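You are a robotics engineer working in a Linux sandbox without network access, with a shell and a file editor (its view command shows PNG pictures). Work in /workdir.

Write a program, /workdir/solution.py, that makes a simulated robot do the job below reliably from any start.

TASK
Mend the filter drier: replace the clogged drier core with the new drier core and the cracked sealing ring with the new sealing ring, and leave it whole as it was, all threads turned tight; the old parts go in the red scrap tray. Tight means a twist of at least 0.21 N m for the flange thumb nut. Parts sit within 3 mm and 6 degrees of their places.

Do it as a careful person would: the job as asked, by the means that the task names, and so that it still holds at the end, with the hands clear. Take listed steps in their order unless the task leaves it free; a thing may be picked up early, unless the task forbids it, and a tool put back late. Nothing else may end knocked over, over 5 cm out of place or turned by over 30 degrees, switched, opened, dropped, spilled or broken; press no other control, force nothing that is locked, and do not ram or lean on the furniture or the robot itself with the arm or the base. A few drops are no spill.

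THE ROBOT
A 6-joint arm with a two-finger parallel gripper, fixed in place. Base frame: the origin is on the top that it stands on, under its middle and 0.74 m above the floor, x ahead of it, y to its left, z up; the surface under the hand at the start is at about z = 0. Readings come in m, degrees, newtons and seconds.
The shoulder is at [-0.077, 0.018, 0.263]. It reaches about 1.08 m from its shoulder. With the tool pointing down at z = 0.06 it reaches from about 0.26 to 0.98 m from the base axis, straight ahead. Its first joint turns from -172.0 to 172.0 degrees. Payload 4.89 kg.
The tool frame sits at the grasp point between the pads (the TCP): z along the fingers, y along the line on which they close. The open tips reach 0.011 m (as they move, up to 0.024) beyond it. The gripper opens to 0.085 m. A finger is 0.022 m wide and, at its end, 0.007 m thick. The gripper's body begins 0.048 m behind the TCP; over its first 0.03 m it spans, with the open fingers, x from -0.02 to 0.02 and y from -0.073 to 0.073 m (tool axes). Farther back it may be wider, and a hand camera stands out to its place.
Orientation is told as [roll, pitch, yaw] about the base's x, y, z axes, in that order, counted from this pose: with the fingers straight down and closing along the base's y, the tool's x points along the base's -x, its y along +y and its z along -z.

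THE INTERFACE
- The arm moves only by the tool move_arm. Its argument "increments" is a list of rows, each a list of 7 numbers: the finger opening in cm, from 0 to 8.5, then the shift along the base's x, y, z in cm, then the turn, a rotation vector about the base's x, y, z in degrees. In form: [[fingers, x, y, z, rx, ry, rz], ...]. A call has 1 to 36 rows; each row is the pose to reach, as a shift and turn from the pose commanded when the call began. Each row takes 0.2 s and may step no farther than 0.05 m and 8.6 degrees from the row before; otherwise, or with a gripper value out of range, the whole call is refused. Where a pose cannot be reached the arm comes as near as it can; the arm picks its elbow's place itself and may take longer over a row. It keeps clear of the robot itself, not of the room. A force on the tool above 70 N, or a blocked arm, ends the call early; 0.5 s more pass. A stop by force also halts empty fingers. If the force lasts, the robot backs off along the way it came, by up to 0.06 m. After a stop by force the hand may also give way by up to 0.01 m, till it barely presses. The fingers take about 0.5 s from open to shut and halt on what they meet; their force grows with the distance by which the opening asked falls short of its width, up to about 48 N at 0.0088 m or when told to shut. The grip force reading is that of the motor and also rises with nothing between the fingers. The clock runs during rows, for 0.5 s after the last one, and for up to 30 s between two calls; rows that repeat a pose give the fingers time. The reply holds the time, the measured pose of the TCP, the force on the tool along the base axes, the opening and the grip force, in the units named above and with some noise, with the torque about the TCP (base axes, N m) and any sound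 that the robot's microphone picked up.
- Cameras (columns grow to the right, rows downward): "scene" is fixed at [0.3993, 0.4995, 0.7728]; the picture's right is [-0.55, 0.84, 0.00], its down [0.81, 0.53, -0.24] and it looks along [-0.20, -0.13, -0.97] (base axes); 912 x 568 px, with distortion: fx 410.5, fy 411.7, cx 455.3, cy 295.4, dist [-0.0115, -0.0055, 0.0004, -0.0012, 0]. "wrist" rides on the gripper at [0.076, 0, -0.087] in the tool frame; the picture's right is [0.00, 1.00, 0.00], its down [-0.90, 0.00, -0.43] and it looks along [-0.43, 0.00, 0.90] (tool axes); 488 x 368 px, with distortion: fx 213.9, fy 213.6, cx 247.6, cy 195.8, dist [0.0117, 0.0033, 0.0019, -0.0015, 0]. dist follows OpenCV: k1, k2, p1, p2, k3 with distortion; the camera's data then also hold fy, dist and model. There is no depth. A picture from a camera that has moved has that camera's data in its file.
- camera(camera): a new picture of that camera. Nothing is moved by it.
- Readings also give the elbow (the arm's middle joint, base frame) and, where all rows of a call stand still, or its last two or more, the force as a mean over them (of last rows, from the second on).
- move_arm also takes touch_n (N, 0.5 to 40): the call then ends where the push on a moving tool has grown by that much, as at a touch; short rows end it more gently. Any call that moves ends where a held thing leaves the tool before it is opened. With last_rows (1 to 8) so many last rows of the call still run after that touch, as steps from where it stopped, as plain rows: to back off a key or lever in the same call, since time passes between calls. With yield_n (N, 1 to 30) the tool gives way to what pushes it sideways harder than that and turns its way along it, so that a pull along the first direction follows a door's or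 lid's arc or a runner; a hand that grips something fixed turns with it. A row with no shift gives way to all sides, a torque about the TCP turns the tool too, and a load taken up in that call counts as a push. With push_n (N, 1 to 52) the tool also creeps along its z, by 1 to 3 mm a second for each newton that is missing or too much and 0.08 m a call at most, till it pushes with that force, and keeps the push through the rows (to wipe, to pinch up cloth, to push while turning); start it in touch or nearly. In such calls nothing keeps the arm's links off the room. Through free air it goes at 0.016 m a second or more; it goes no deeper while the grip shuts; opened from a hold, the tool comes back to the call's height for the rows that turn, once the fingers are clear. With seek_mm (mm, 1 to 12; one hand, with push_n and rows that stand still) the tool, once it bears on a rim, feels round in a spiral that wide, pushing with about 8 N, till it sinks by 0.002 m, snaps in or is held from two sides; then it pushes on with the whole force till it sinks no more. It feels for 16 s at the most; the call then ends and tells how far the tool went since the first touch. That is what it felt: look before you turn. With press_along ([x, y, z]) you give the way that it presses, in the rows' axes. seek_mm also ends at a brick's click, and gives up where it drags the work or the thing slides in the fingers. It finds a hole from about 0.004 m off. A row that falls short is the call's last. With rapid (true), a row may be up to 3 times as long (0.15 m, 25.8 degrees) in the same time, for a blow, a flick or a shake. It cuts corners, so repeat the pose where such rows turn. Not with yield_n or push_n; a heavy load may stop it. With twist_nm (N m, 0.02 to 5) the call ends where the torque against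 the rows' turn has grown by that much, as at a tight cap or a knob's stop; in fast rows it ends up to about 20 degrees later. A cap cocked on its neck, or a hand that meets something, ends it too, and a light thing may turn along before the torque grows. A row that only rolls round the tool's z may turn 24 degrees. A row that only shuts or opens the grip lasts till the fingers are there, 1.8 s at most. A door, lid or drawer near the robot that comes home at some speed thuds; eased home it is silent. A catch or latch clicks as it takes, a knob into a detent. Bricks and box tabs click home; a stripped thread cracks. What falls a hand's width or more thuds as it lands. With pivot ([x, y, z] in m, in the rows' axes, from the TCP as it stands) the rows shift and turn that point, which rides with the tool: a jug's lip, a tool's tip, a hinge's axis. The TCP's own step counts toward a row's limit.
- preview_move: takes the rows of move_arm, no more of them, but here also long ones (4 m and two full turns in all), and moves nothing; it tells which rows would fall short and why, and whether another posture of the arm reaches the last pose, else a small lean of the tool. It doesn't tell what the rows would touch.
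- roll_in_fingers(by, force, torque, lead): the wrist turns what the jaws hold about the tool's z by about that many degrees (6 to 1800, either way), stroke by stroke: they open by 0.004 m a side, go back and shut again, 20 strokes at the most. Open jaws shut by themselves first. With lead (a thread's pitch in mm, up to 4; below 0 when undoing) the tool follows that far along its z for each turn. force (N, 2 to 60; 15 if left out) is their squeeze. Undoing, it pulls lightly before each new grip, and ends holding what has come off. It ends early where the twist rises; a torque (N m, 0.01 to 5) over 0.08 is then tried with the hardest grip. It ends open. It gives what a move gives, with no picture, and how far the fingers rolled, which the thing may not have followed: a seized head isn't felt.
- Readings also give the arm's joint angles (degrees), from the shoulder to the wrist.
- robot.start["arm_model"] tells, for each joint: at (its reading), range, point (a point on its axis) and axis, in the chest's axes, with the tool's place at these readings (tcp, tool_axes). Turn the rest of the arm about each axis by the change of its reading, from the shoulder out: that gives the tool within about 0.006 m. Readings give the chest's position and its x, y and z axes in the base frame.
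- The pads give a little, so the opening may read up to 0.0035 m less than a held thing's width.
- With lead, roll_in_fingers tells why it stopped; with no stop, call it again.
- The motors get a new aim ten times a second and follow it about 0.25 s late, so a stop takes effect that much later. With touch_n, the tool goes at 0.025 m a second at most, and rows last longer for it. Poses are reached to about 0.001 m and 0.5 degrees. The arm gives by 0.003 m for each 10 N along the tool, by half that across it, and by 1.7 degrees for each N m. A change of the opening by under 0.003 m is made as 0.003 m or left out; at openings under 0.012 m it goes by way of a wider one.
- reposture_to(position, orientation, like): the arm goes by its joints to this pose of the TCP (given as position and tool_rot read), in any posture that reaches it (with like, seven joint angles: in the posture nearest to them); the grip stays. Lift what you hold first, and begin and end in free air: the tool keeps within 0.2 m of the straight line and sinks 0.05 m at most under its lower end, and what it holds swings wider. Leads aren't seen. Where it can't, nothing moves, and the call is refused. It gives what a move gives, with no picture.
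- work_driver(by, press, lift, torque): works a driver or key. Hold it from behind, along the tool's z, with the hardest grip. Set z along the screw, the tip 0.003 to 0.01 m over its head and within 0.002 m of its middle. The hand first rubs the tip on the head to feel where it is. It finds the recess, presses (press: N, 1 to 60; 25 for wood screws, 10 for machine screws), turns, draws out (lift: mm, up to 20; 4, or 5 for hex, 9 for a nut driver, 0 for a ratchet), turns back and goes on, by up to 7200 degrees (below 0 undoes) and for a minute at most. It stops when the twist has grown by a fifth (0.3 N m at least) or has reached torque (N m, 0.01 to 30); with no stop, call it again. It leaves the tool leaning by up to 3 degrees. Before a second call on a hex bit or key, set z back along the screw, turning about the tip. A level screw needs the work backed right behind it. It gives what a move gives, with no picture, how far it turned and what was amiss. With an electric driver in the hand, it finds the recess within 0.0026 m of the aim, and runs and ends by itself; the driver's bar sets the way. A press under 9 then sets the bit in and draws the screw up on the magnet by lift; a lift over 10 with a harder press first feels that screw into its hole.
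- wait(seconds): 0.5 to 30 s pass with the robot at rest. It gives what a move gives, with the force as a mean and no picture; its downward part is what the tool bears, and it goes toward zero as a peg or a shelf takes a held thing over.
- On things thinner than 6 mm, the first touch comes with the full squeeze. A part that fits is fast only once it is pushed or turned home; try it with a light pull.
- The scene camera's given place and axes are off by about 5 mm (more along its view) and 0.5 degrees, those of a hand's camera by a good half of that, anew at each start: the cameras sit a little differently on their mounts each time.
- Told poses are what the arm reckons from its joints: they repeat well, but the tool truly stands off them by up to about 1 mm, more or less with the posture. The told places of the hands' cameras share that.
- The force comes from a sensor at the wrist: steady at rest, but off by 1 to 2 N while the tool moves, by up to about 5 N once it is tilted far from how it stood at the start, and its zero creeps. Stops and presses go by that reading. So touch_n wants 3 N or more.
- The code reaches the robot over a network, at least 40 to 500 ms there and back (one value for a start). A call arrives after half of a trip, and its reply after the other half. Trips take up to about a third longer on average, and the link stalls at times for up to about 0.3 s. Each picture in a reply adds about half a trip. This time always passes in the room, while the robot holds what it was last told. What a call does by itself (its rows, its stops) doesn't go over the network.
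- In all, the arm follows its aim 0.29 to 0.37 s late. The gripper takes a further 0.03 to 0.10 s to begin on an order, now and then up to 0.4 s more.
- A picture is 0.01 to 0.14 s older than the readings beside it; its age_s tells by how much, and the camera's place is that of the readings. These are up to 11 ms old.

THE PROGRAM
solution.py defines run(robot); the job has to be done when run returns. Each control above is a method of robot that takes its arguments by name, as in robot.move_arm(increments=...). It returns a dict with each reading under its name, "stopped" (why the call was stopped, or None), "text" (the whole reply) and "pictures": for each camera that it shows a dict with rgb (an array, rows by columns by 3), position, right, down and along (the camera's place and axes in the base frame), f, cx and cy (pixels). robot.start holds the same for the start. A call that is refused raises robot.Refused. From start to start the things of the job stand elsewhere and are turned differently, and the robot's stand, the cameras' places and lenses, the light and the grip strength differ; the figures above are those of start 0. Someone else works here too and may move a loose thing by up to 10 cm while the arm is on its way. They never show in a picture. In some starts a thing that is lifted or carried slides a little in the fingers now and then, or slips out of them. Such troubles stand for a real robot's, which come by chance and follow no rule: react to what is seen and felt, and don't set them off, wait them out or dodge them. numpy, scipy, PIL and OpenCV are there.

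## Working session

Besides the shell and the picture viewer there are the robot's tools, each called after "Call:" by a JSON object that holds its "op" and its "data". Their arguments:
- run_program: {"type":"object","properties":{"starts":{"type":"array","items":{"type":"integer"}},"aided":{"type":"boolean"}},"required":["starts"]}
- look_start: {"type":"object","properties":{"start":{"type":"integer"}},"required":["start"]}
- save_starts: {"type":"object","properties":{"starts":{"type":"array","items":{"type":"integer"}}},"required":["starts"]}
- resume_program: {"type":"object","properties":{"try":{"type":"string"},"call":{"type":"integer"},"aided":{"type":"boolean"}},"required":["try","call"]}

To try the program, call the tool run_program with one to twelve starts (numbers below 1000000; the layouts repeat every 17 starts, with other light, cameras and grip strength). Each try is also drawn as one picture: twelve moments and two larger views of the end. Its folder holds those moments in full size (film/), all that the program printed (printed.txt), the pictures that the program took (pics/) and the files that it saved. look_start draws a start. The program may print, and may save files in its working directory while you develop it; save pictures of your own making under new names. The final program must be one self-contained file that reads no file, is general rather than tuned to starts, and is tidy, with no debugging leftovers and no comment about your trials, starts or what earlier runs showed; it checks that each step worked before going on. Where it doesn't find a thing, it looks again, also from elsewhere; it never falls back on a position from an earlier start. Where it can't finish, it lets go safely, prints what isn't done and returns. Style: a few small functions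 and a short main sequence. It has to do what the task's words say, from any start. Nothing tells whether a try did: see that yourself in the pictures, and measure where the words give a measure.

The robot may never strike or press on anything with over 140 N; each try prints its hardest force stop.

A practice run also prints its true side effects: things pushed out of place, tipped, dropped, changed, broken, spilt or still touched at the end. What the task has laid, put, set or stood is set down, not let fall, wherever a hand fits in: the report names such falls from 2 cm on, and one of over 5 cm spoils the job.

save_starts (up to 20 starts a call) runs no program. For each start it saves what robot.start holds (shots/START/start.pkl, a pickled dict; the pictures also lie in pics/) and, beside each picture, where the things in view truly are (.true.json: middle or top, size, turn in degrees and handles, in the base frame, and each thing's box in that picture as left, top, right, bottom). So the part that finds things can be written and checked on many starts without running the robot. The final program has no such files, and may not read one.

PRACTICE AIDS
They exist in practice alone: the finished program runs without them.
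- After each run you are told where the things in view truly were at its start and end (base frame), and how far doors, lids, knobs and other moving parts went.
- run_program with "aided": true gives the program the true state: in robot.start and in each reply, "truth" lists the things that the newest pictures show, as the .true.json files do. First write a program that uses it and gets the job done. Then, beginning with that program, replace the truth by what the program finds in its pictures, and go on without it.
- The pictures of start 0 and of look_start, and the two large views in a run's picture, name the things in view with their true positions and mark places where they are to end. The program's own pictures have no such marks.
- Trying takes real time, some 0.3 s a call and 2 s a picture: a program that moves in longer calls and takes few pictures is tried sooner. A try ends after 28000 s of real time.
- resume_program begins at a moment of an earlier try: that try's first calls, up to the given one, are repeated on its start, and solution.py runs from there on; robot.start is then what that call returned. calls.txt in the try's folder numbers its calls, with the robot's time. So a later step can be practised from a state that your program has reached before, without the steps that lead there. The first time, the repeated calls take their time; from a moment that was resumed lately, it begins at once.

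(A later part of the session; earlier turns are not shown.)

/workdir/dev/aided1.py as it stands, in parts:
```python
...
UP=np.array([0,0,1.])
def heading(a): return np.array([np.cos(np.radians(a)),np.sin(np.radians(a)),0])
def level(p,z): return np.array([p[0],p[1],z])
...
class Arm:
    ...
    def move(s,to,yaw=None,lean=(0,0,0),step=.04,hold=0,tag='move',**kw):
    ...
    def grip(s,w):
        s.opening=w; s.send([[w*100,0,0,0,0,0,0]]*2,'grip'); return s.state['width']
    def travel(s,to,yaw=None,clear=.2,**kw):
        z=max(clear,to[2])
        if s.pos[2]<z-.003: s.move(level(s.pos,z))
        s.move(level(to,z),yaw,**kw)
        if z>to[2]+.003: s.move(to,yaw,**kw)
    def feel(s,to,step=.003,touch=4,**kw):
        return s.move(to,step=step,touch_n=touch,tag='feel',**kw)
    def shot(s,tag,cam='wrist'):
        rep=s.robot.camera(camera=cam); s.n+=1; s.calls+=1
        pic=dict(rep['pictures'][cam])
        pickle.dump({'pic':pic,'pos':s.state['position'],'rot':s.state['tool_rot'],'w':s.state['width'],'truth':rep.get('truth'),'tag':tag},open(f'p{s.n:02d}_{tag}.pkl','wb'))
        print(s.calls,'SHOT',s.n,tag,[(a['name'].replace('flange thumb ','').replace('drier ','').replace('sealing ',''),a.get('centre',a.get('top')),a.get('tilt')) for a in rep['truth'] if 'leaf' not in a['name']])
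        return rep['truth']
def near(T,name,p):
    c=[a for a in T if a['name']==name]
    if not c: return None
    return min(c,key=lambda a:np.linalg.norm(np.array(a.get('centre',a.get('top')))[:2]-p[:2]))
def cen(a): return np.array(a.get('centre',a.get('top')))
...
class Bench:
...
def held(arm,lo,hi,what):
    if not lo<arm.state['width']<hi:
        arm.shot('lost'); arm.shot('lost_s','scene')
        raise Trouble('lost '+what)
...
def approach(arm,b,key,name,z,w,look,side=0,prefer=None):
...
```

View /workdir/m1.png

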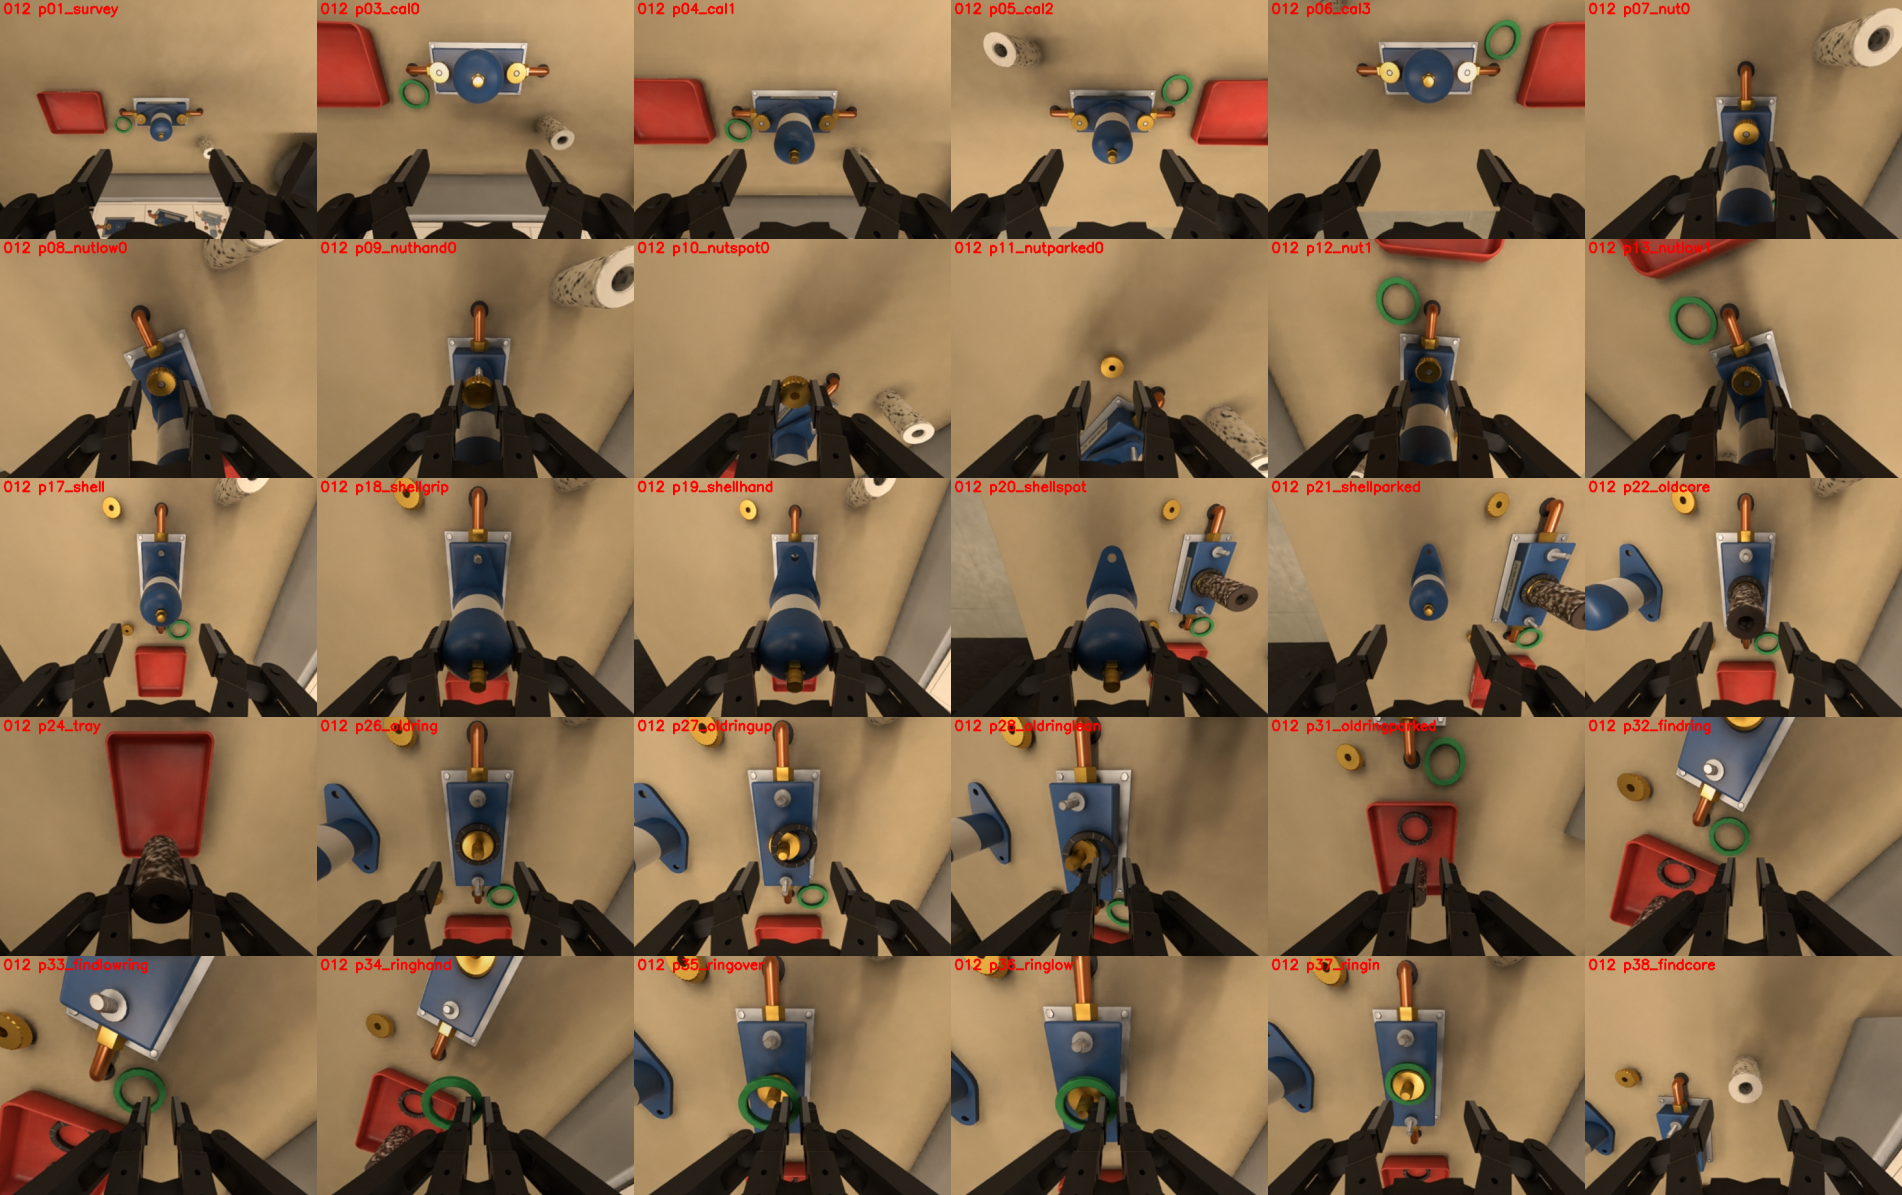

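```bash
cd /workdir && sed '/^def run(robot)/,$d' dev/aided1.py > dev/aided_lib.py && cat > dev/e11.py <<'E'
def smallmoves(arm):
    rng=np.random.default_rng(0); rob=arm.robot
    for name,n,hold in(('A',1,0),('B',1,3),('C',4,0)):
        p0=arm.pos; cmd=np.zeros(3); out=[]
        for k in range(6):
            d=rng.uniform(-.0008,.0008,3); cmd+=d
            rows=[[arm.opening*100,*(d*100*i/n),0,0,0] for i in range(1,n+1)]
            arm.state=rob.move_arm(increments=np.array(rows+rows[-1:]*hold).tolist())
            out.append((np.round(d*1e4).astype(int).tolist(),np.round((arm.pos-p0-cmd)*1e4).astype(int).tolist()))
        print('SMALL',name,out)
def run(robot):
    arm=Arm(robot); T=robot.start['truth']
    arm.settle=lambda to,yaw=None,**kw: arm.move(to,yaw,**kw) if np.linalg.norm(arm.pos-to)>.002 else None
    c=cen(near(T,'drier shell',UP)); tray=cen(near(T,'scrap',UP)); y0=near(T,'drier shell',UP)['yaw']
    yaw=y0 if heading(y0)@(tray-c)>0 else y0+180; yaw=(yaw+180)%360-180
    b=Bench(c,yaw,level(tray,0)); c=b.c; b.studs=[c-.056*b.u,c+.056*b.u]
    try:
        arm.travel(level(c-.03*b.v,.33),yaw+90,.33); T=arm.shot('survey')+T
        for key,name,r,top in(('ring','new sealing ring',.028,.008),('core','new drier core',.019,.075)):
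            b.loose[key]=(level(cen([a for a in T if a['name']==name][0]),0),r,top)
        arm.move(level(c+.04*b.v,.195),yaw+90); arm.shot('cal0')
        arm.move(level(c-.04*b.v,.195),yaw+90); arm.shot('cal1')
        arm.move(level(c+.04*b.v,.195),yaw-90); arm.shot('cal2')
        arm.move(level(c-.04*b.v,.195),yaw-90); arm.shot('cal3')
        arm.travel(level(b.studs[0],.12),yaw,.195); arm.shot('nut0')
        if SMALL: smallmoves(arm)
        for key,name,z,w,look,side,r,top,lo in(('ring','new sealing ring',.028,.02,.1,.0235,.028,.008,.004),('core','new drier core',.056,.06,.13,0,.019,.075,.03)):
            arm.watch=name
            sg=approach(arm,b,key,name,z,w,look,side); p=arm.pos; y=arm.yaw
            for zz in(.02,.04,.06,.09): arm.move(p+zz*UP,step=.02)
            arm.shot(key+'hand'); arm.move(level(p,.2)); arm.move(level(c-.12*b.v,.2)); arm.move(level(p,.2)); arm.move(p+.015*UP); arm.shot(key+'hand2')
            held(arm,lo,.05,key); arm.feel(p-.01*UP); arm.grip(w); arm.move(level(p,look)); 
            b.loose[key]=(level(cen(near(arm.shot(key+'down'),name,p)),0),r,top)
        print('DONE')
    except Trouble as e:
        print('TROUBLE',e)
E
(cat dev/aided_lib.py; echo "SMALL=True"; cat dev/e11.py) > solution.py
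```

```text
(no output)
```

Call:
{"op": "run_program", "data": {"starts": [2,3,4], "aided": true}}

```text
start 2: the program ran to its end; ended at 105 s after 79 calls; force stops 0; side effects: none; picture: runs/013_start2/film.png
truly, at the start (base frame, m): new drier core middle [0.11, 0.72, 0.038], turned 1.0 degrees; new sealing ring middle [0.31, 0.449, 0.004], turned -85.0 degrees; drier shell middle [0.22, 0.59, 0.103], turned 90.0 degrees; flange thumb nut middle [0.22, 0.534, 0.058], turned 90.0 degrees; flange thumb nut middle [0.22, 0.646, 0.058], turned 90.0 degrees; scrap top [0.22, 0.85, 0.004], turned 90.0 degrees; drier leaflet middle [-0.144, 0.59, 0.243], turned 90.0 degrees; red scrap tray middle [0.22, 0.85, 0.015], turned 90.0 degrees
truly, at the end (base frame, m): new drier core middle [0.11, 0.719, 0.038], turned -4.0 degrees; new sealing ring middle [0.311, 0.449, 0.004], turned -86.0 degrees; drier shell middle [0.22, 0.59, 0.103], turned 90.0 degrees; flange thumb nut middle [0.22, 0.534, 0.058], turned 90.0 degrees; flange thumb nut middle [0.22, 0.646, 0.058], turned 90.0 degrees; scrap top [0.22, 0.85, 0.004], turned 90.0 degrees; red scrap tray middle [0.22, 0.85, 0.015], turned 90.0 degrees; drier leaflet middle [-0.144, 0.59, 0.243], turned 90.0 degrees
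.015], 0)]
46 feel t 85.7 [0.11, 0.7201, 0.056] 85.6 F [0.0, -0.5, 0.3] Tz 0.01 w 0.0595 0.1 [([0.0, -0.0, -18.0], 0)] 
47 grip t 87.1 [0.1099, 0.7201, 0.0561] 85.6 F [0.0, -0.22, 0.52] Tz 0.0 w 0.038 38.4 [([0.0, -0.0, -18.0], 0)] 
48 move t 88.4 [0.1097, 0.7198, 0.0756] 85.6 F [-0.2, -0.3, -1.0] Tz -0.01 w 0.038 38.8 [([0.0, 0.0, -19.0], 0)] 
49 move t 89.6 [0.1104, 0.7204, 0.0964] 85.5 F [0.1, 0.0, -1.7] Tz 0.0 w 0.038 38.5 [([1.0, -0.0, -18.0], 0)] 
50 move t 90.6 [0.1099, 0.7195, 0.1162] 85.5 F [0.0, 0.0, -1.2] Tz 0.0 w 0.038 39.0 [([0.0, 0.0, -18.0], 0)] 
51 move t 91.8 [0.1096, 0.7199, 0.1459] 85.5 F [0.2, 0.4, -1.3] Tz 0.01 w 0.038 39.2 [([0.0, 0.0, -19.0], 0)] 
52 SHOT 14 corehand [('new core', [0.11, 0.72, 0.127], 0), ('new ring', [0.311, 0.449, 0.004], 0), ('shell', [0.22, 0.59, 0.103], 0), ('nut', [0.22, 0.534, 0.058], 0), ('nut', [0.22, 0.646, 0.058], 0), ('scrap', [0.22, 0.85, 0.004], None), ('red scrap tray', [0.22, 0.85, 0.015], 0)]
53 move t 93.2 [0.1104, 0.7211, 0.2004] 85.5 F [-0.5, -0.1, -1.5] Tz -0.01 w 0.038 39.0 [([1.0, -0.0, -18.0], 0)] 
54 move t 95.5 [0.34, 0.589, 0.1998] 85.6 F [0.0, -0.3, -1.1] Tz 0.0 w 0.038 38.4 [([0.0, 0.0, -19.0], 0)] 
55 move t 97.7 [0.1093, 0.7206, 0.1996] 85.5 F [0.6, -0.5, -1.1] Tz 0.01 w 0.0372 38.5 [([1.0, -1.0, -19.0], 0)] 
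56 move t 99.3 [0.1103, 0.7202, 0.0713] 85.5 F [-0.1, -0.2, -0.6] Tz 0.01 w 0.0372 38.9 [([-0.0, -1.0, -18.0], 0)] 
57 SHOT 15 corehand2 [('new core', [0.11, 0.719, 0.053], 0), ('new ring', [0.311, 0.449, 0.004], 0), ('shell', [0.22, 0.59, 0.103], 0), ('nut', [0.22, 0.534, 0.058], 0), ('nut', [0.22, 0.646, 0.058], 0), ('cracked ring', [0.22, 0.59, 0.04], 0), ('scrap', [0.22, 0.85, 0.004], None), ('red scrap tray', [0.22, 0.85, 0.015], 0)]
58 feel t 101.8 [0.1102, 0.7202, 0.0563] 85.5 F [-0.2, 0.2, 0.5] Tz 0.0 w 0.0372 38.8 [([-0.0, -1.0, -18.0], 0)] ["stopped in row 8: the force on the tool changed by as much as was asked; the commanded pose now lies on the row's line, "]
59 grip t 103.2 [0.1102, 0.7202, 0.0563] 85.5 F [-0.01, 0.05, 0.35] Tz 0.0 w 0.0605 0.0 [([-0.0, -1.0, -18.0], 0)] 
60 move t 104.4 [0.1094, 0.7199, 0.1299] 85.5 F [0.0, 0.1, -0.5] Tz 0.01 w 0.0605 0.0 [([1.0, -1.0, -92.0], 0)] 
61 SHOT 16 coredown [('new core', [0.11, 0.719, 0.038], 0), ('new ring', [0.311, 0.449, 0.004], 0), ('shell', [0.22, 0.59, 0.103], 0), ('nut', [0.22, 0.534, 0.058], 0), ('nut', [0.22, 0.646, 0.058], 0), ('scrap', [0.22, 0.85, 0.004], None), ('red scrap tray', [0.22, 0.85, 0.015], 0)]
DONE

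start 3: the program ran to its end; ended at 99 s after 78 calls; force stops 0; side effects: none; picture: runs/013_start3/film.png
truly, at the start (base frame, m): new drier core middle [0.524, 0.031, 0.038], turned 130.0 degrees; new sealing ring middle [0.391, -0.194, 0.004], turned -51.0 degrees; drier shell middle [0.615, -0.219, 0.103], turned -45.0 degrees; flange thumb nut middle [0.576, -0.18, 0.058], turned -45.0 degrees; flange thumb nut middle [0.655, -0.259, 0.058], turned -45.0 degrees; scrap top [0.799, -0.403, 0.004], turned -45.0 degrees
truly, at the end (base frame, m): new drier core middle [0.525, 0.031, 0.038], turned 131.0 degrees; new sealing ring middle [0.392, -0.193, 0.004], turned -53.0 degrees; drier shell middle [0.615, -0.219, 0.103], turned -45.0 degrees; flange thumb nut middle [0.576, -0.18, 0.058], turned -45.0 degrees; flange thumb nut middle [0.655, -0.259, 0.058], turned -45.0 degrees; scrap top [0.799, -0.403, 0.004], turned -45.0 degrees; drier leaflet middle [0.872, 0.038, 0.243], turned -45.0 degrees
 0.103], 0), ('nut', [0.576, -0.18, 0.058], 0), ('nut', [0.655, -0.259, 0.058], 0), ('scrap', [0.799, -0.403, 0.004], None)]
45 feel t 79.2 [0.5243, 0.0309, 0.0557] -44.7 F [-0.1, 0.1, -0.1] Tz 0.01 w 0.0595 0.0 [([-0.0, 0.0, -18.0], 0)] 
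46 grip t 80.8 [0.5243, 0.031, 0.0558] -44.7 F [-0.36, 0.22, 0.45] Tz 0.03 w 0.0379 41.2 [([-0.0, 0.0, -18.0], 0)] 
47 move t 82.0 [0.5237, 0.0312, 0.0757] -44.7 F [0.1, -0.1, -1.5] Tz 0.0 w 0.0379 40.6 [([-1.0, -0.0, -19.0], 0)] 
48 move t 83.1 [0.5241, 0.0308, 0.0957] -44.7 F [-0.3, 0.0, -1.6] Tz 0.01 w 0.0379 40.9 [([-0.0, 0.0, -19.0], 0)] 
49 move t 84.3 [0.5248, 0.031, 0.1161] -44.7 F [-0.2, -0.2, -1.6] Tz -0.03 w 0.0379 40.5 [([0.0, 0.0, -18.0], 0)] 
50 move t 85.5 [0.5244, 0.0308, 0.1459] -44.7 F [-0.3, 0.1, -1.8] Tz -0.02 w 0.0379 40.8 [([-0.0, 0.0, -19.0], 0)] 
51 SHOT 14 corehand [('new core', [0.524, 0.031, 0.127], 0), ('new ring', [0.392, -0.193, 0.004], 0), ('shell', [0.615, -0.219, 0.103], 0), ('nut', [0.576, -0.18, 0.058], 0), ('nut', [0.655, -0.259, 0.058], 0), ('scrap', [0.799, -0.403, 0.004], None)]
52 move t 86.8 [0.5241, 0.0308, 0.199] -44.7 F [0.2, 0.3, -1.4] Tz -0.04 w 0.0379 40.3 [([-0.0, 0.0, -18.0], 0)] 
53 move t 89.4 [0.5302, -0.3038, 0.2013] -44.6 F [0.2, 0.3, -1.3] Tz -0.01 w 0.0379 40.9 [([1.0, 1.0, -18.0], 0)] 
54 move t 91.9 [0.5242, 0.0319, 0.1988] -44.7 F [-0.2, -0.1, -1.1] Tz 0.0 w 0.0379 40.6 [([-0.0, 0.0, -18.0], 0)] 
55 move t 93.5 [0.5246, 0.0306, 0.0717] -44.7 F [-0.2, 0.2, -0.8] Tz -0.01 w 0.0379 40.7 [([-1.0, 0.0, -19.0], 0)] 
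56 SHOT 15 corehand2 [('new core', [0.524, 0.031, 0.053], 0), ('new ring', [0.392, -0.193, 0.004], 0), ('shell', [0.615, -0.219, 0.103], 0), ('nut', [0.576, -0.18, 0.058], 0), ('nut', [0.655, -0.259, 0.058], 0), ('scrap', [0.799, -0.403, 0.004], None)]
57 feel t 95.8 [0.5252, 0.0305, 0.056] -44.7 F [-0.3, -0.2, 0.2] Tz 0.0 w 0.0379 40.4 [([-0.0, 1.0, -18.0], 0)] ["stopped in row 8: the force on the tool changed by as much as was asked; the commanded pose now lies on the row's line, "]
58 grip t 97.2 [0.5243, 0.0308, 0.0559] -44.7 F [-0.06, -0.02, 0.05] Tz 0.01 w 0.06 0.1 [([1.0, 0.0, -18.0], 0)] 
59 move t 98.4 [0.5244, 0.0307, 0.1296] -44.7 F [0.2, 0.1, -0.9] Tz -0.02 w 0.06 0.2 [([1.0, 0.0, -92.0], 0)] 
60 SHOT 16 coredown [('new core', [0.525, 0.031, 0.038], 0), ('new ring', [0.392, -0.193, 0.004], 0), ('shell', [0.615, -0.219, 0.103], 0), ('nut', [0.576, -0.18, 0.058], 0), ('nut', [0.655, -0.259, 0.058], 0), ('scrap', [0.799, -0.403, 0.004], None)]
DONE

start 4: the program ran to its end; ended at 94 s after 78 calls; force stops 0; side effects: none; picture: runs/013_start4/film.png
truly, at the start (base frame, m): new drier core middle [0.558, -0.041, 0.038], turned 5.0 degrees; new sealing ring middle [0.541, -0.275, 0.004], turned 27.0 degrees; drier shell middle [0.615, -0.219, 0.103], turned -45.0 degrees; flange thumb nut middle [0.576, -0.179, 0.058], turned -45.0 degrees; flange thumb nut middle [0.655, -0.259, 0.058], turned -45.0 degrees; scrap top [0.799, -0.403, 0.004], turned -45.0 degrees; drier leaflet middle [0.872, 0.038, 0.243], turned -45.0 degrees
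truly, at the end (base frame, m): new drier core middle [0.557, -0.041, 0.038], turned 3.0 degrees; new sealing ring middle [0.54, -0.275, 0.004], turned 29.0 degrees; drier shell middle [0.615, -0.219, 0.103], turned -45.0 degrees; flange thumb nut middle [0.576, -0.179, 0.058], turned -45.0 degrees; flange thumb nut middle [0.655, -0.259, 0.058], turned -45.0 degrees; scrap top [0.799, -0.403, 0.004], turned -45.0 degrees; drier leaflet middle [0.872, 0.038, 0.243], turned -45.0 degrees
3, 0.004], None), ('red scrap tray', [0.799, -0.403, 0.015], 0)]
45 feel t 75.9 [0.5576, -0.0414, 0.0557] -42.1 F [-0.3, 0.2, -1.2] Tz 0.01 w 0.0596 0.1 [([0.0, 0.0, -18.0], 0)] 
46 grip t 77.2 [0.5576, -0.0414, 0.0559] -42.1 F [-0.46, 0.01, -0.6] Tz 0.01 w 0.0372 37.4 [([-1.0, 0.0, -18.0], 0)] 
47 move t 78.2 [0.5577, -0.0414, 0.0765] -42.1 F [-0.4, 0.3, -2.2] Tz 0.0 w 0.0372 37.5 [([0.0, 0.0, -18.0], 0)] 
48 move t 79.1 [0.5577, -0.0417, 0.0955] -42.2 F [-0.6, 0.4, -1.0] Tz 0.0 w 0.0372 37.7 [([0.0, 1.0, -19.0], 0)] 
49 move t 80.2 [0.558, -0.0416, 0.1157] -42.1 F [-0.8, 0.3, -1.9] Tz 0.0 w 0.0372 37.4 [([0.0, 1.0, -19.0], 0)] 
50 move t 81.3 [0.5576, -0.0415, 0.1458] -42.1 F [-0.1, 0.3, -2.7] Tz 0.01 w 0.0372 36.7 [([-1.0, 1.0, -19.0], 0)] 
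51 SHOT 14 corehand [('new core', [0.557, -0.041, 0.127], 0), ('new ring', [0.54, -0.275, 0.004], 0), ('shell', [0.615, -0.219, 0.103], 0), ('nut', [0.576, -0.179, 0.058], 0), ('nut', [0.655, -0.259, 0.058], 0), ('scrap', [0.799, -0.403, 0.004], None)]
52 move t 82.8 [0.5574, -0.0404, 0.2003] -42.1 F [-0.7, -0.4, -2.0] Tz -0.01 w 0.0372 37.6 [([-0.0, 0.0, -18.0], 0)] 
53 move t 85.1 [0.5298, -0.3041, 0.1999] -42.1 F [-0.5, 0.8, -1.4] Tz 0.01 w 0.0372 37.6 [([0.0, 0.0, -19.0], 0)] 
54 move t 87.2 [0.5587, -0.0414, 0.1999] -42.1 F [0.2, -0.9, -1.8] Tz 0.0 w 0.0372 37.7 [([0.0, 0.0, -19.0], 0)] 
55 move t 88.8 [0.557, -0.0414, 0.0705] -42.1 F [-0.4, -0.5, -1.6] Tz 0.02 w 0.0372 38.1 [([0.0, 0.0, -18.0], 0)] 
56 SHOT 15 corehand2 [('new core', [0.557, -0.041, 0.052], 0), ('new ring', [0.54, -0.275, 0.004], 0), ('shell', [0.615, -0.219, 0.103], 0), ('nut', [0.576, -0.179, 0.058], 0), ('nut', [0.655, -0.259, 0.058], 0), ('scrap', [0.799, -0.403, 0.004], None), ('red scrap tray', [0.799, -0.403, 0.015], 0)]
57 feel t 91.2 [0.5572, -0.0416, 0.0559] -42.1 F [-0.5, 0.8, -0.7] Tz 0.01 w 0.0372 37.0 [([-0.0, 1.0, -18.0], 0)] ["stopped in row 8: the force on the tool changed by as much as was asked; the commanded pose now lies on the row's line, "]
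58 grip t 92.5 [0.5572, -0.0416, 0.0558] -42.1 F [-0.65, 0.52, -0.86] Tz 0.01 w 0.0604 0.0 [([-0.0, 1.0, -18.0], 0)] 
59 move t 93.6 [0.5577, -0.0414, 0.1301] -42.1 F [-0.4, 0.3, -1.4] Tz 0.0 w 0.0604 0.1 [([-1.0, 0.0, -92.0], 0)] 
60 SHOT 16 coredown [('new core', [0.557, -0.041, 0.038], 0), ('new ring', [0.54, -0.275, 0.004], 0), ('shell', [0.615, -0.219, 0.103], 0), ('nut', [0.576, -0.179, 0.058], 0), ('nut', [0.655, -0.259, 0.058], 0), ('scrap', [0.799, -0.403, 0.004], None)]
DONE
```

```bash
cd /workdir; for r in runs/01[3-5]*; do ls -la --time-style=full-iso $r | grep -E 'p01|printed' | cut -c30-; grep -E 'SMALL|MOVED|TROUBLE|DONE' $r/printed.txt | sed 's/, /,/g'; done
```

```text
0525 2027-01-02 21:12:57.315404123 +0000 p01_survey.pkl
0378 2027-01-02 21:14:28.318103414 +0000 printed.txt
SMALL A [([2,-4,-7],[0,5,-3]),([-8,5,7],[7,0,1]),([2,4,1],[1,6,-1]),([7,5,-8],[5,3,-3]),([6,-7,4],[-1,0,4]),([-5,6,1],[1,4,4])]
SMALL B [([-3,-1,-8],[4,0,-3]),([-6,3,2],[-2,-6,-8]),([2,-2,8],[-2,-1,-4]),([8,3,2],[-2,-2,-7]),([3,-2,-6],[-5,0,-1]),([4,0,-3],[-1,4,3])]
SMALL C [([0,6,7],[0,-6,-7]),([-2,1,-3],[4,-7,-4]),([2,-3,-2],[1,-5,-2]),([6,-4,2],[0,-11,-4]),([-7,5,5],[4,-7,-11]),([-4,6,-7],[4,-4,-5])]
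DONE
0525 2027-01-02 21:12:57.758866101 +0000 p01_survey.pkl
0131 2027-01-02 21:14:27.371292636 +0000 printed.txt
SMALL A [([2,-4,-7],[5,2,-5]),([-8,5,7],[1,-1,0]),([2,4,1],[-1,-4,-1]),([7,5,-8],[-3,-1,-5]),([6,-7,4],[-3,-3,1]),([-5,6,1],[6,-1,1])]
SMALL B [([-3,-1,-8],[-6,5,-5]),([-6,3,2],[0,3,-7]),([2,-2,8],[-3,3,-6]),([8,3,2],[1,-1,-9]),([3,-2,-6],[-2,1,-2]),([4,0,-3],[-6,1,1])]
SMALL C [([0,6,7],[0,-6,-7]),([-2,1,-3],[2,-3,-3]),([2,-3,-2],[0,-1,-1]),([6,-4,2],[3,3,-7]),([-7,5,5],[3,-2,-3]),([-4,6,-7],[2,-5,-4])]
DONE
0525 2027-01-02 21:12:57.387875045 +0000 p01_survey.pkl
0544 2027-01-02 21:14:25.654857659 +0000 printed.txt
SMALL A [([2,-4,-7],[5,-2,9]),([-8,5,7],[0,-10,4]),([2,4,1],[2,-6,3]),([7,5,-8],[3,-4,12]),([6,-7,4],[5,-4,5]),([-5,6,1],[1,-2,6])]
SMALL B [([-3,-1,-8],[-3,-6,-1]),([-6,3,2],[-5,-2,2]),([2,-2,8],[0,-9,-7]),([8,3,2],[2,-2,2]),([3,-2,-6],[-2,0,-2]),([4,0,-3],[2,-6,1])]
SMALL C [([0,6,7],[-3,8,1]),([-2,1,-3],[3,7,-7]),([2,-3,-2],[1,9,-5]),([6,-4,2],[-1,8,-7]),([-7,5,5],[4,2,-1]),([-4,6,-7],[3,4,-5])]
DONE
```

```bash
cd /workdir && cat > dev/quiet.py <<'E'
import builtins
_log=open('log.txt','w')
def print(*a,**k):
    builtins.print(*a,file=_log,flush=True)
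    if a and isinstance(a[0],str) and a[0].split(' ')[0] in('DONE','TROUBLE','MOVED','Not','Done','NOTE'): builtins.print(*a)
E
(cat dev/aided_lib.py dev/quiet.py; echo "SMALL=False"; cat dev/e11.py) > solution.py
```

```text
(no output)
```

Call:
{"op": "run_program", "data": {"starts": [5,6,7,8,9,10,11,12,13,14,15,16], "aided": true}}

```text
start 5: the program ran to its end; ended at 85 s after 61 calls; force stops 0; side effects: none; picture: runs/014_start5/film.png
truly, at the start (base frame, m): new drier core middle [0.245, 0.713, 0.038], turned 121.0 degrees; new sealing ring middle [0.357, 0.615, 0.004], turned 154.0 degrees; drier shell middle [0.17, 0.59, 0.103], turned 90.0 degrees; flange thumb nut middle [0.17, 0.534, 0.058], turned 90.0 degrees; flange thumb nut middle [0.17, 0.646, 0.058], turned 90.0 degrees; scrap top [0.17, 0.85, 0.004], turned 90.0 degrees
truly, at the end (base frame, m): new drier core middle [0.245, 0.713, 0.038], turned 122.0 degrees; new sealing ring middle [0.356, 0.614, 0.004], turned 154.0 degrees; drier shell middle [0.17, 0.59, 0.103], turned 90.0 degrees; flange thumb nut middle [0.17, 0.534, 0.058], turned 90.0 degrees; flange thumb nut middle [0.17, 0.646, 0.058], turned 90.0 degrees; cracked sealing ring middle [0.17, 0.59, 0.04], turned 90.0 degrees; scrap top [0.17, 0.85, 0.004], turned 90.0 degrees; red scrap tray middle [0.17, 0.85, 0.015], turned 90.0 degrees
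DONE

start 6: the program ran to its end; ended at 77 s after 60 calls; force stops 0; side effects: none; picture: runs/014_start6/film.png
truly, at the start (base frame, m): new drier core middle [0.167, -0.403, 0.038], turned 62.0 degrees; new sealing ring middle [0.36, -0.432, 0.004], turned -55.0 degrees; drier shell middle [0.28, -0.59, 0.103], turned -90.0 degrees; flange thumb nut middle [0.28, -0.534, 0.058], turned -90.0 degrees; flange thumb nut middle [0.28, -0.646, 0.058], turned -90.0 degrees; scrap top [0.28, -0.85, 0.004], turned -90.0 degrees
truly, at the end (base frame, m): new drier core middle [0.167, -0.403, 0.038], turned 62.0 degrees; new sealing ring middle [0.36, -0.431, 0.004], turned -56.0 degrees; drier shell middle [0.28, -0.59, 0.103], turned -90.0 degrees; flange thumb nut middle [0.28, -0.534, 0.058], turned -90.0 degrees; flange thumb nut middle [0.28, -0.646, 0.058], turned -90.0 degrees; scrap top [0.28, -0.85, 0.004], turned -90.0 degrees
DONE

start 7: the program ran to its end; ended at 88 s after 60 calls; force stops 0; side effects: none; picture: runs/014_start7/film.png
truly, at the start (base frame, m): new drier core middle [0.535, 0.032, 0.038], turned 52.0 degrees; new sealing ring middle [0.345, -0.185, 0.004], turned -106.0 degrees; drier shell middle [0.615, -0.219, 0.103], turned -45.0 degrees; flange thumb nut middle [0.576, -0.18, 0.058], turned -45.0 degrees; flange thumb nut middle [0.655, -0.259, 0.058], turned -45.0 degrees; scrap top [0.799, -0.403, 0.004], turned -45.0 degrees
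truly, at the end (base frame, m): new drier core middle [0.535, 0.033, 0.038], turned 51.0 degrees; new sealing ring middle [0.345, -0.184, 0.004], turned -107.0 degrees; drier shell middle [0.615, -0.219, 0.103], turned -45.0 degrees; flange thumb nut middle [0.576, -0.18, 0.058], turned -45.0 degrees; flange thumb nut middle [0.655, -0.259, 0.058], turned -45.0 degrees; scrap top [0.799, -0.403, 0.004], turned -45.0 degrees; drier leaflet middle [0.87, 0.04, 0.243], turned -45.0 degrees
DONE

start 8: the program ran to its end; ended at 84 s after 61 calls; force stops 0; side effects: none; picture: runs/014_start8/film.png
truly, at the start (base frame, m): new drier core middle [0.298, 0.362, 0.038], turned 174.0 degrees; new sealing ring middle [0.07, 0.396, 0.004], turned -91.0 degrees; drier shell middle [0.219, 0.54, 0.103], turned 90.0 degrees; flange thumb nut middle [0.219, 0.484, 0.058], turned 90.0 degrees; flange thumb nut middle [0.219, 0.596, 0.058], turned 90.0 degrees; scrap top [0.219, 0.8, 0.004], turned 90.0 degrees
truly, at the end (base frame, m): new drier core middle [0.298, 0.363, 0.038], turned 174.0 degrees; new sealing ring middle [0.071, 0.396, 0.004], turned -91.0 degrees; drier shell middle [0.219, 0.54, 0.103], turned 90.0 degrees; flange thumb nut middle [0.219, 0.484, 0.058], turned 90.0 degrees; flange thumb nut middle [0.219, 0.596, 0.058], turned 90.0 degrees; scrap top [0.219, 0.8, 0.004], turned 90.0 degrees
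DONE

start 9: the program ran to its end; ended at 70 s after 60 calls; force stops 0; side effects: none; picture: runs/014_start9/film.png
truly, at the start (base frame, m): new drier core middle [0.3, -0.419, 0.038], turned 22.0 degrees; new sealing ring middle [0.306, -0.302, 0.004], turned -102.0 degrees; drier shell middle [0.28, -0.59, 0.103], turned -90.0 degrees; flange thumb nut middle [0.28, -0.534, 0.058], turned -90.0 degrees; flange thumb nut middle [0.28, -0.646, 0.058], turned -90.0 degrees; scrap top [0.28, -0.85, 0.004], turned -90.0 degrees; drier leaflet middle [0.644, -0.59, 0.243], turned -90.0 degrees
truly, at the end (base frame, m): new drier core middle [0.3, -0.418, 0.038], turned 22.0 degrees; new sealing ring middle [0.306, -0.303, 0.004], turned -102.0 degrees; drier shell middle [0.28, -0.59, 0.103], turned -90.0 degrees; flange thumb nut middle [0.28, -0.534, 0.058], turned -90.0 degrees; flange thumb nut middle [0.28, -0.646, 0.058], turned -90.0 degrees; scrap top [0.28, -0.85, 0.004], turned -90.0 degrees; drier leaflet middle [0.644, -0.59, 0.243], turned -90.0 degrees; red scrap tray middle [0.28, -0.85, 0.015], turned -90.0 degrees
DONE

start 10: the program ran to its end; ended at 98 s after 60 calls; force stops 0; side effects: none; picture: runs/014_start10/film.png
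truly, at the start (base frame, m): new drier core middle [0.46, -0.487, 0.038], turned 164.0 degrees; new sealing ring middle [0.414, -0.334, 0.004], turned -111.0 degrees; drier shell middle [0.28, -0.59, 0.103], turned -90.0 degrees; flange thumb nut middle [0.28, -0.534, 0.058], turned -90.0 degrees; flange thumb nut middle [0.28, -0.646, 0.058], turned -90.0 degrees; scrap top [0.28, -0.85, 0.004], turned -90.0 degrees
truly, at the end (base frame, m): new drier core middle [0.46, -0.488, 0.038], turned 164.0 degrees; new sealing ring middle [0.415, -0.334, 0.004], turned -112.0 degrees; drier shell middle [0.28, -0.59, 0.103], turned -90.0 degrees; flange thumb nut middle [0.28, -0.534, 0.058], turned -90.0 degrees; flange thumb nut middle [0.28, -0.646, 0.058], turned -90.0 degrees; cracked sealing ring middle [0.28, -0.59, 0.04], turned -90.0 degrees; scrap top [0.28, -0.85, 0.004], turned -90.0 degrees; drier leaflet middle [0.644, -0.59, 0.243], turned -90.0 degrees; red scrap tray middle [0.28, -0.85, 0.015], turned -90.0 degrees
DONE

start 11: the program crashed; ended at 57 s after 43 calls; force stops 0; side effects: none; picture: runs/014_start11/film.png
truly, at the start (base frame, m): new drier core middle [0.449, 0.035, 0.038], turned -163.0 degrees; new sealing ring middle [0.517, -0.395, 0.004], turned 1.0 degrees; drier shell middle [0.615, -0.219, 0.103], turned -45.0 degrees; flange thumb nut middle [0.576, -0.179, 0.058], turned -45.0 degrees; flange thumb nut middle [0.655, -0.259, 0.058], turned -45.0 degrees; cracked sealing ring middle [0.615, -0.219, 0.04], turned -45.0 degrees; scrap top [0.799, -0.403, 0.004], turned -45.0 degrees; drier leaflet middle [0.872, 0.038, 0.243], turned -45.0 degrees
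truly, at the end (base frame, m): 
Traceback (most recent call last):
  File "solution.py", line 268, in run
    sg=approach(arm,b,key,name,z,w,look,side); p=arm.pos; y=arm.yaw
  File "solution.py", line 173, in approach
    b.loose[key]=(level(cen(t),0),r,top)
                        ~~~^^^
  File "solution.py", line 57, in cen
    def cen(a): return np.array(a.get('centre',a.get('top')))
                                ^^^^^
AttributeError: 'NoneType' object has no attribute 'get'

start 12: the program ran to its end; ended at 80 s after 61 calls; force stops 0; side effects: none; picture: runs/014_start12/film.png
truly, at the start (base frame, m): new drier core middle [0.012, 0.477, 0.038], turned -160.0 degrees; new sealing ring middle [0.291, 0.524, 0.004], turned 2.0 degrees; drier shell middle [0.17, 0.54, 0.103], turned 90.0 degrees; flange thumb nut middle [0.17, 0.484, 0.058], turned 90.0 degrees; flange thumb nut middle [0.17, 0.596, 0.058], turned 90.0 degrees; scrap top [0.17, 0.8, 0.004], turned 90.0 degrees
truly, at the end (base frame, m): new drier core middle [0.021, 0.469, 0.038], turned -158.0 degrees; new sealing ring middle [0.291, 0.523, 0.004], turned 2.0 degrees; drier shell middle [0.17, 0.54, 0.103], turned 90.0 degrees; flange thumb nut middle [0.17, 0.484, 0.058], turned 90.0 degrees; flange thumb nut middle [0.17, 0.596, 0.058], turned 90.0 degrees; scrap top [0.17, 0.8, 0.004], turned 90.0 degrees; drier leaflet middle [-0.194, 0.54, 0.243], turned 90.0 degrees; red scrap tray middle [0.17, 0.8, 0.015], turned 90.0 degrees
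DONE

start 13: the program ran to its end; ended at 67 s after 60 calls; force stops 0; side effects: none; picture: runs/014_start13/film.png
truly, at the start (base frame, m): new drier core middle [0.271, -0.395, 0.038], turned -151.0 degrees; new sealing ring middle [0.111, -0.59, 0.004], turned 174.0 degrees; drier shell middle [0.28, -0.59, 0.103], turned -90.0 degrees; flange thumb nut middle [0.28, -0.534, 0.058], turned -90.0 degrees; flange thumb nut middle [0.28, -0.646, 0.058], turned -90.0 degrees; scrap top [0.28, -0.85, 0.004], turned -90.0 degrees; drier leaflet middle [0.644, -0.59, 0.243], turned -90.0 degrees
truly, at the end (base frame, m): new drier core middle [0.271, -0.395, 0.038], turned -151.0 degrees; new sealing ring middle [0.112, -0.59, 0.004], turned 174.0 degrees; drier shell middle [0.28, -0.59, 0.103], turned -90.0 degrees; flange thumb nut middle [0.28, -0.534, 0.058], turned -90.0 degrees; flange thumb nut middle [0.28, -0.646, 0.058], turned -90.0 degrees; scrap top [0.28, -0.85, 0.004], turned -90.0 degrees; drier leaflet middle [0.644, -0.59, 0.243], turned -90.0 degrees
DONE

start 14: the program ran to its end; ended at 69 s after 61 calls; force stops 0; side effects: none; picture: runs/014_start14/film.png
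truly, at the start (base frame, m): new drier core middle [0.266, 0.396, 0.038], turned 37.0 degrees; new sealing ring middle [0.169, 0.33, 0.004], turned -84.0 degrees; drier shell middle [0.17, 0.49, 0.103], turned 90.0 degrees; flange thumb nut middle [0.17, 0.434, 0.058], turned 90.0 degrees; flange thumb nut middle [0.17, 0.546, 0.058], turned 90.0 degrees; scrap top [0.17, 0.75, 0.004], turned 90.0 degrees
truly, at the end (base frame, m): new drier core middle [0.268, 0.397, 0.038], turned 35.0 degrees; new sealing ring middle [0.169, 0.33, 0.004], turned -82.0 degrees; drier shell middle [0.17, 0.49, 0.103], turned 90.0 degrees; flange thumb nut middle [0.17, 0.434, 0.058], turned 90.0 degrees; flange thumb nut middle [0.17, 0.546, 0.058], turned 90.0 degrees; scrap top [0.17, 0.75, 0.004], turned 90.0 degrees; red scrap tray middle [0.17, 0.75, 0.015], turned 90.0 degrees
DONE

start 15: the program ran to its end; ended at 77 s after 60 calls; force stops 0; side effects: none; picture: runs/014_start15/film.png
truly, at the start (base frame, m): new drier core middle [0.354, 0.277, 0.038], turned 43.0 degrees; new sealing ring middle [0.269, 0.319, 0.004], turned 20.0 degrees; drier shell middle [0.502, 0.332, 0.103], turned 45.0 degrees; flange thumb nut middle [0.462, 0.293, 0.058], turned 45.0 degrees; flange thumb nut middle [0.542, 0.372, 0.058], turned 45.0 degrees; scrap top [0.686, 0.516, 0.004], turned 45.0 degrees
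truly, at the end (base frame, m): new drier core middle [0.354, 0.277, 0.038], turned 43.0 degrees; new sealing ring middle [0.268, 0.318, 0.004], turned 22.0 degrees; drier shell middle [0.502, 0.332, 0.103], turned 45.0 degrees; flange thumb nut middle [0.462, 0.293, 0.058], turned 45.0 degrees; flange thumb nut middle [0.542, 0.372, 0.058], turned 45.0 degrees; scrap top [0.686, 0.516, 0.004], turned 45.0 degrees; red scrap tray middle [0.686, 0.516, 0.015], turned 45.0 degrees
DONE

start 16: the program ran to its end; ended at 70 s after 60 calls; force stops 0; side effects: none; picture: runs/014_start16/film.png
truly, at the start (base frame, m): new drier core middle [0.333, -0.414, 0.038], turned -4.0 degrees; new sealing ring middle [0.412, -0.725, 0.004], turned 127.0 degrees; drier shell middle [0.28, -0.59, 0.103], turned -90.0 degrees; flange thumb nut middle [0.28, -0.534, 0.058], turned -90.0 degrees; flange thumb nut middle [0.28, -0.646, 0.058], turned -90.0 degrees; scrap top [0.28, -0.85, 0.004], turned -90.0 degrees
truly, at the end (base frame, m): new drier core middle [0.332, -0.413, 0.038], turned 1.0 degrees; new sealing ring middle [0.411, -0.726, 0.004], turned 126.0 degrees; drier shell middle [0.28, -0.59, 0.103], turned -90.0 degrees; flange thumb nut middle [0.28, -0.534, 0.058], turned -90.0 degrees; flange thumb nut middle [0.28, -0.646, 0.058], turned -90.0 degrees; scrap top [0.28, -0.85, 0.004], turned -90.0 degrees; drier leaflet middle [0.644, -0.59, 0.243], turned -90.0 degrees
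DONE
```

```bash
cd /workdir; for r in runs/014*; do echo $r $(ls -la --time-style=full-iso $r | grep -E 'p01|log.txt' | cut -c45-54); done; df -h /workdir | tail -1
```

```text
runs/014_start10 21:17:14. 21:15:44.
runs/014_start11 21:16:59. 21:16:04.
runs/014_start12 21:16:38. 21:15:23.
runs/014_start13 21:16:52. 21:15:45.
runs/014_start14 21:16:55. 21:15:48.
runs/014_start15 21:16:36. 21:15:21.
runs/014_start16 21:16:34. 21:15:20.
runs/014_start5 21:17:27. 21:16:10.
runs/014_start6 21:17:09. 21:15:53.
runs/014_start7 21:17:02. 21:15:39.
runs/014_start8 21:16:44. 21:15:23.
runs/014_start9 21:17:16. 21:16:07.
/dev/vda        252G  1.8G   80G   3% /
```

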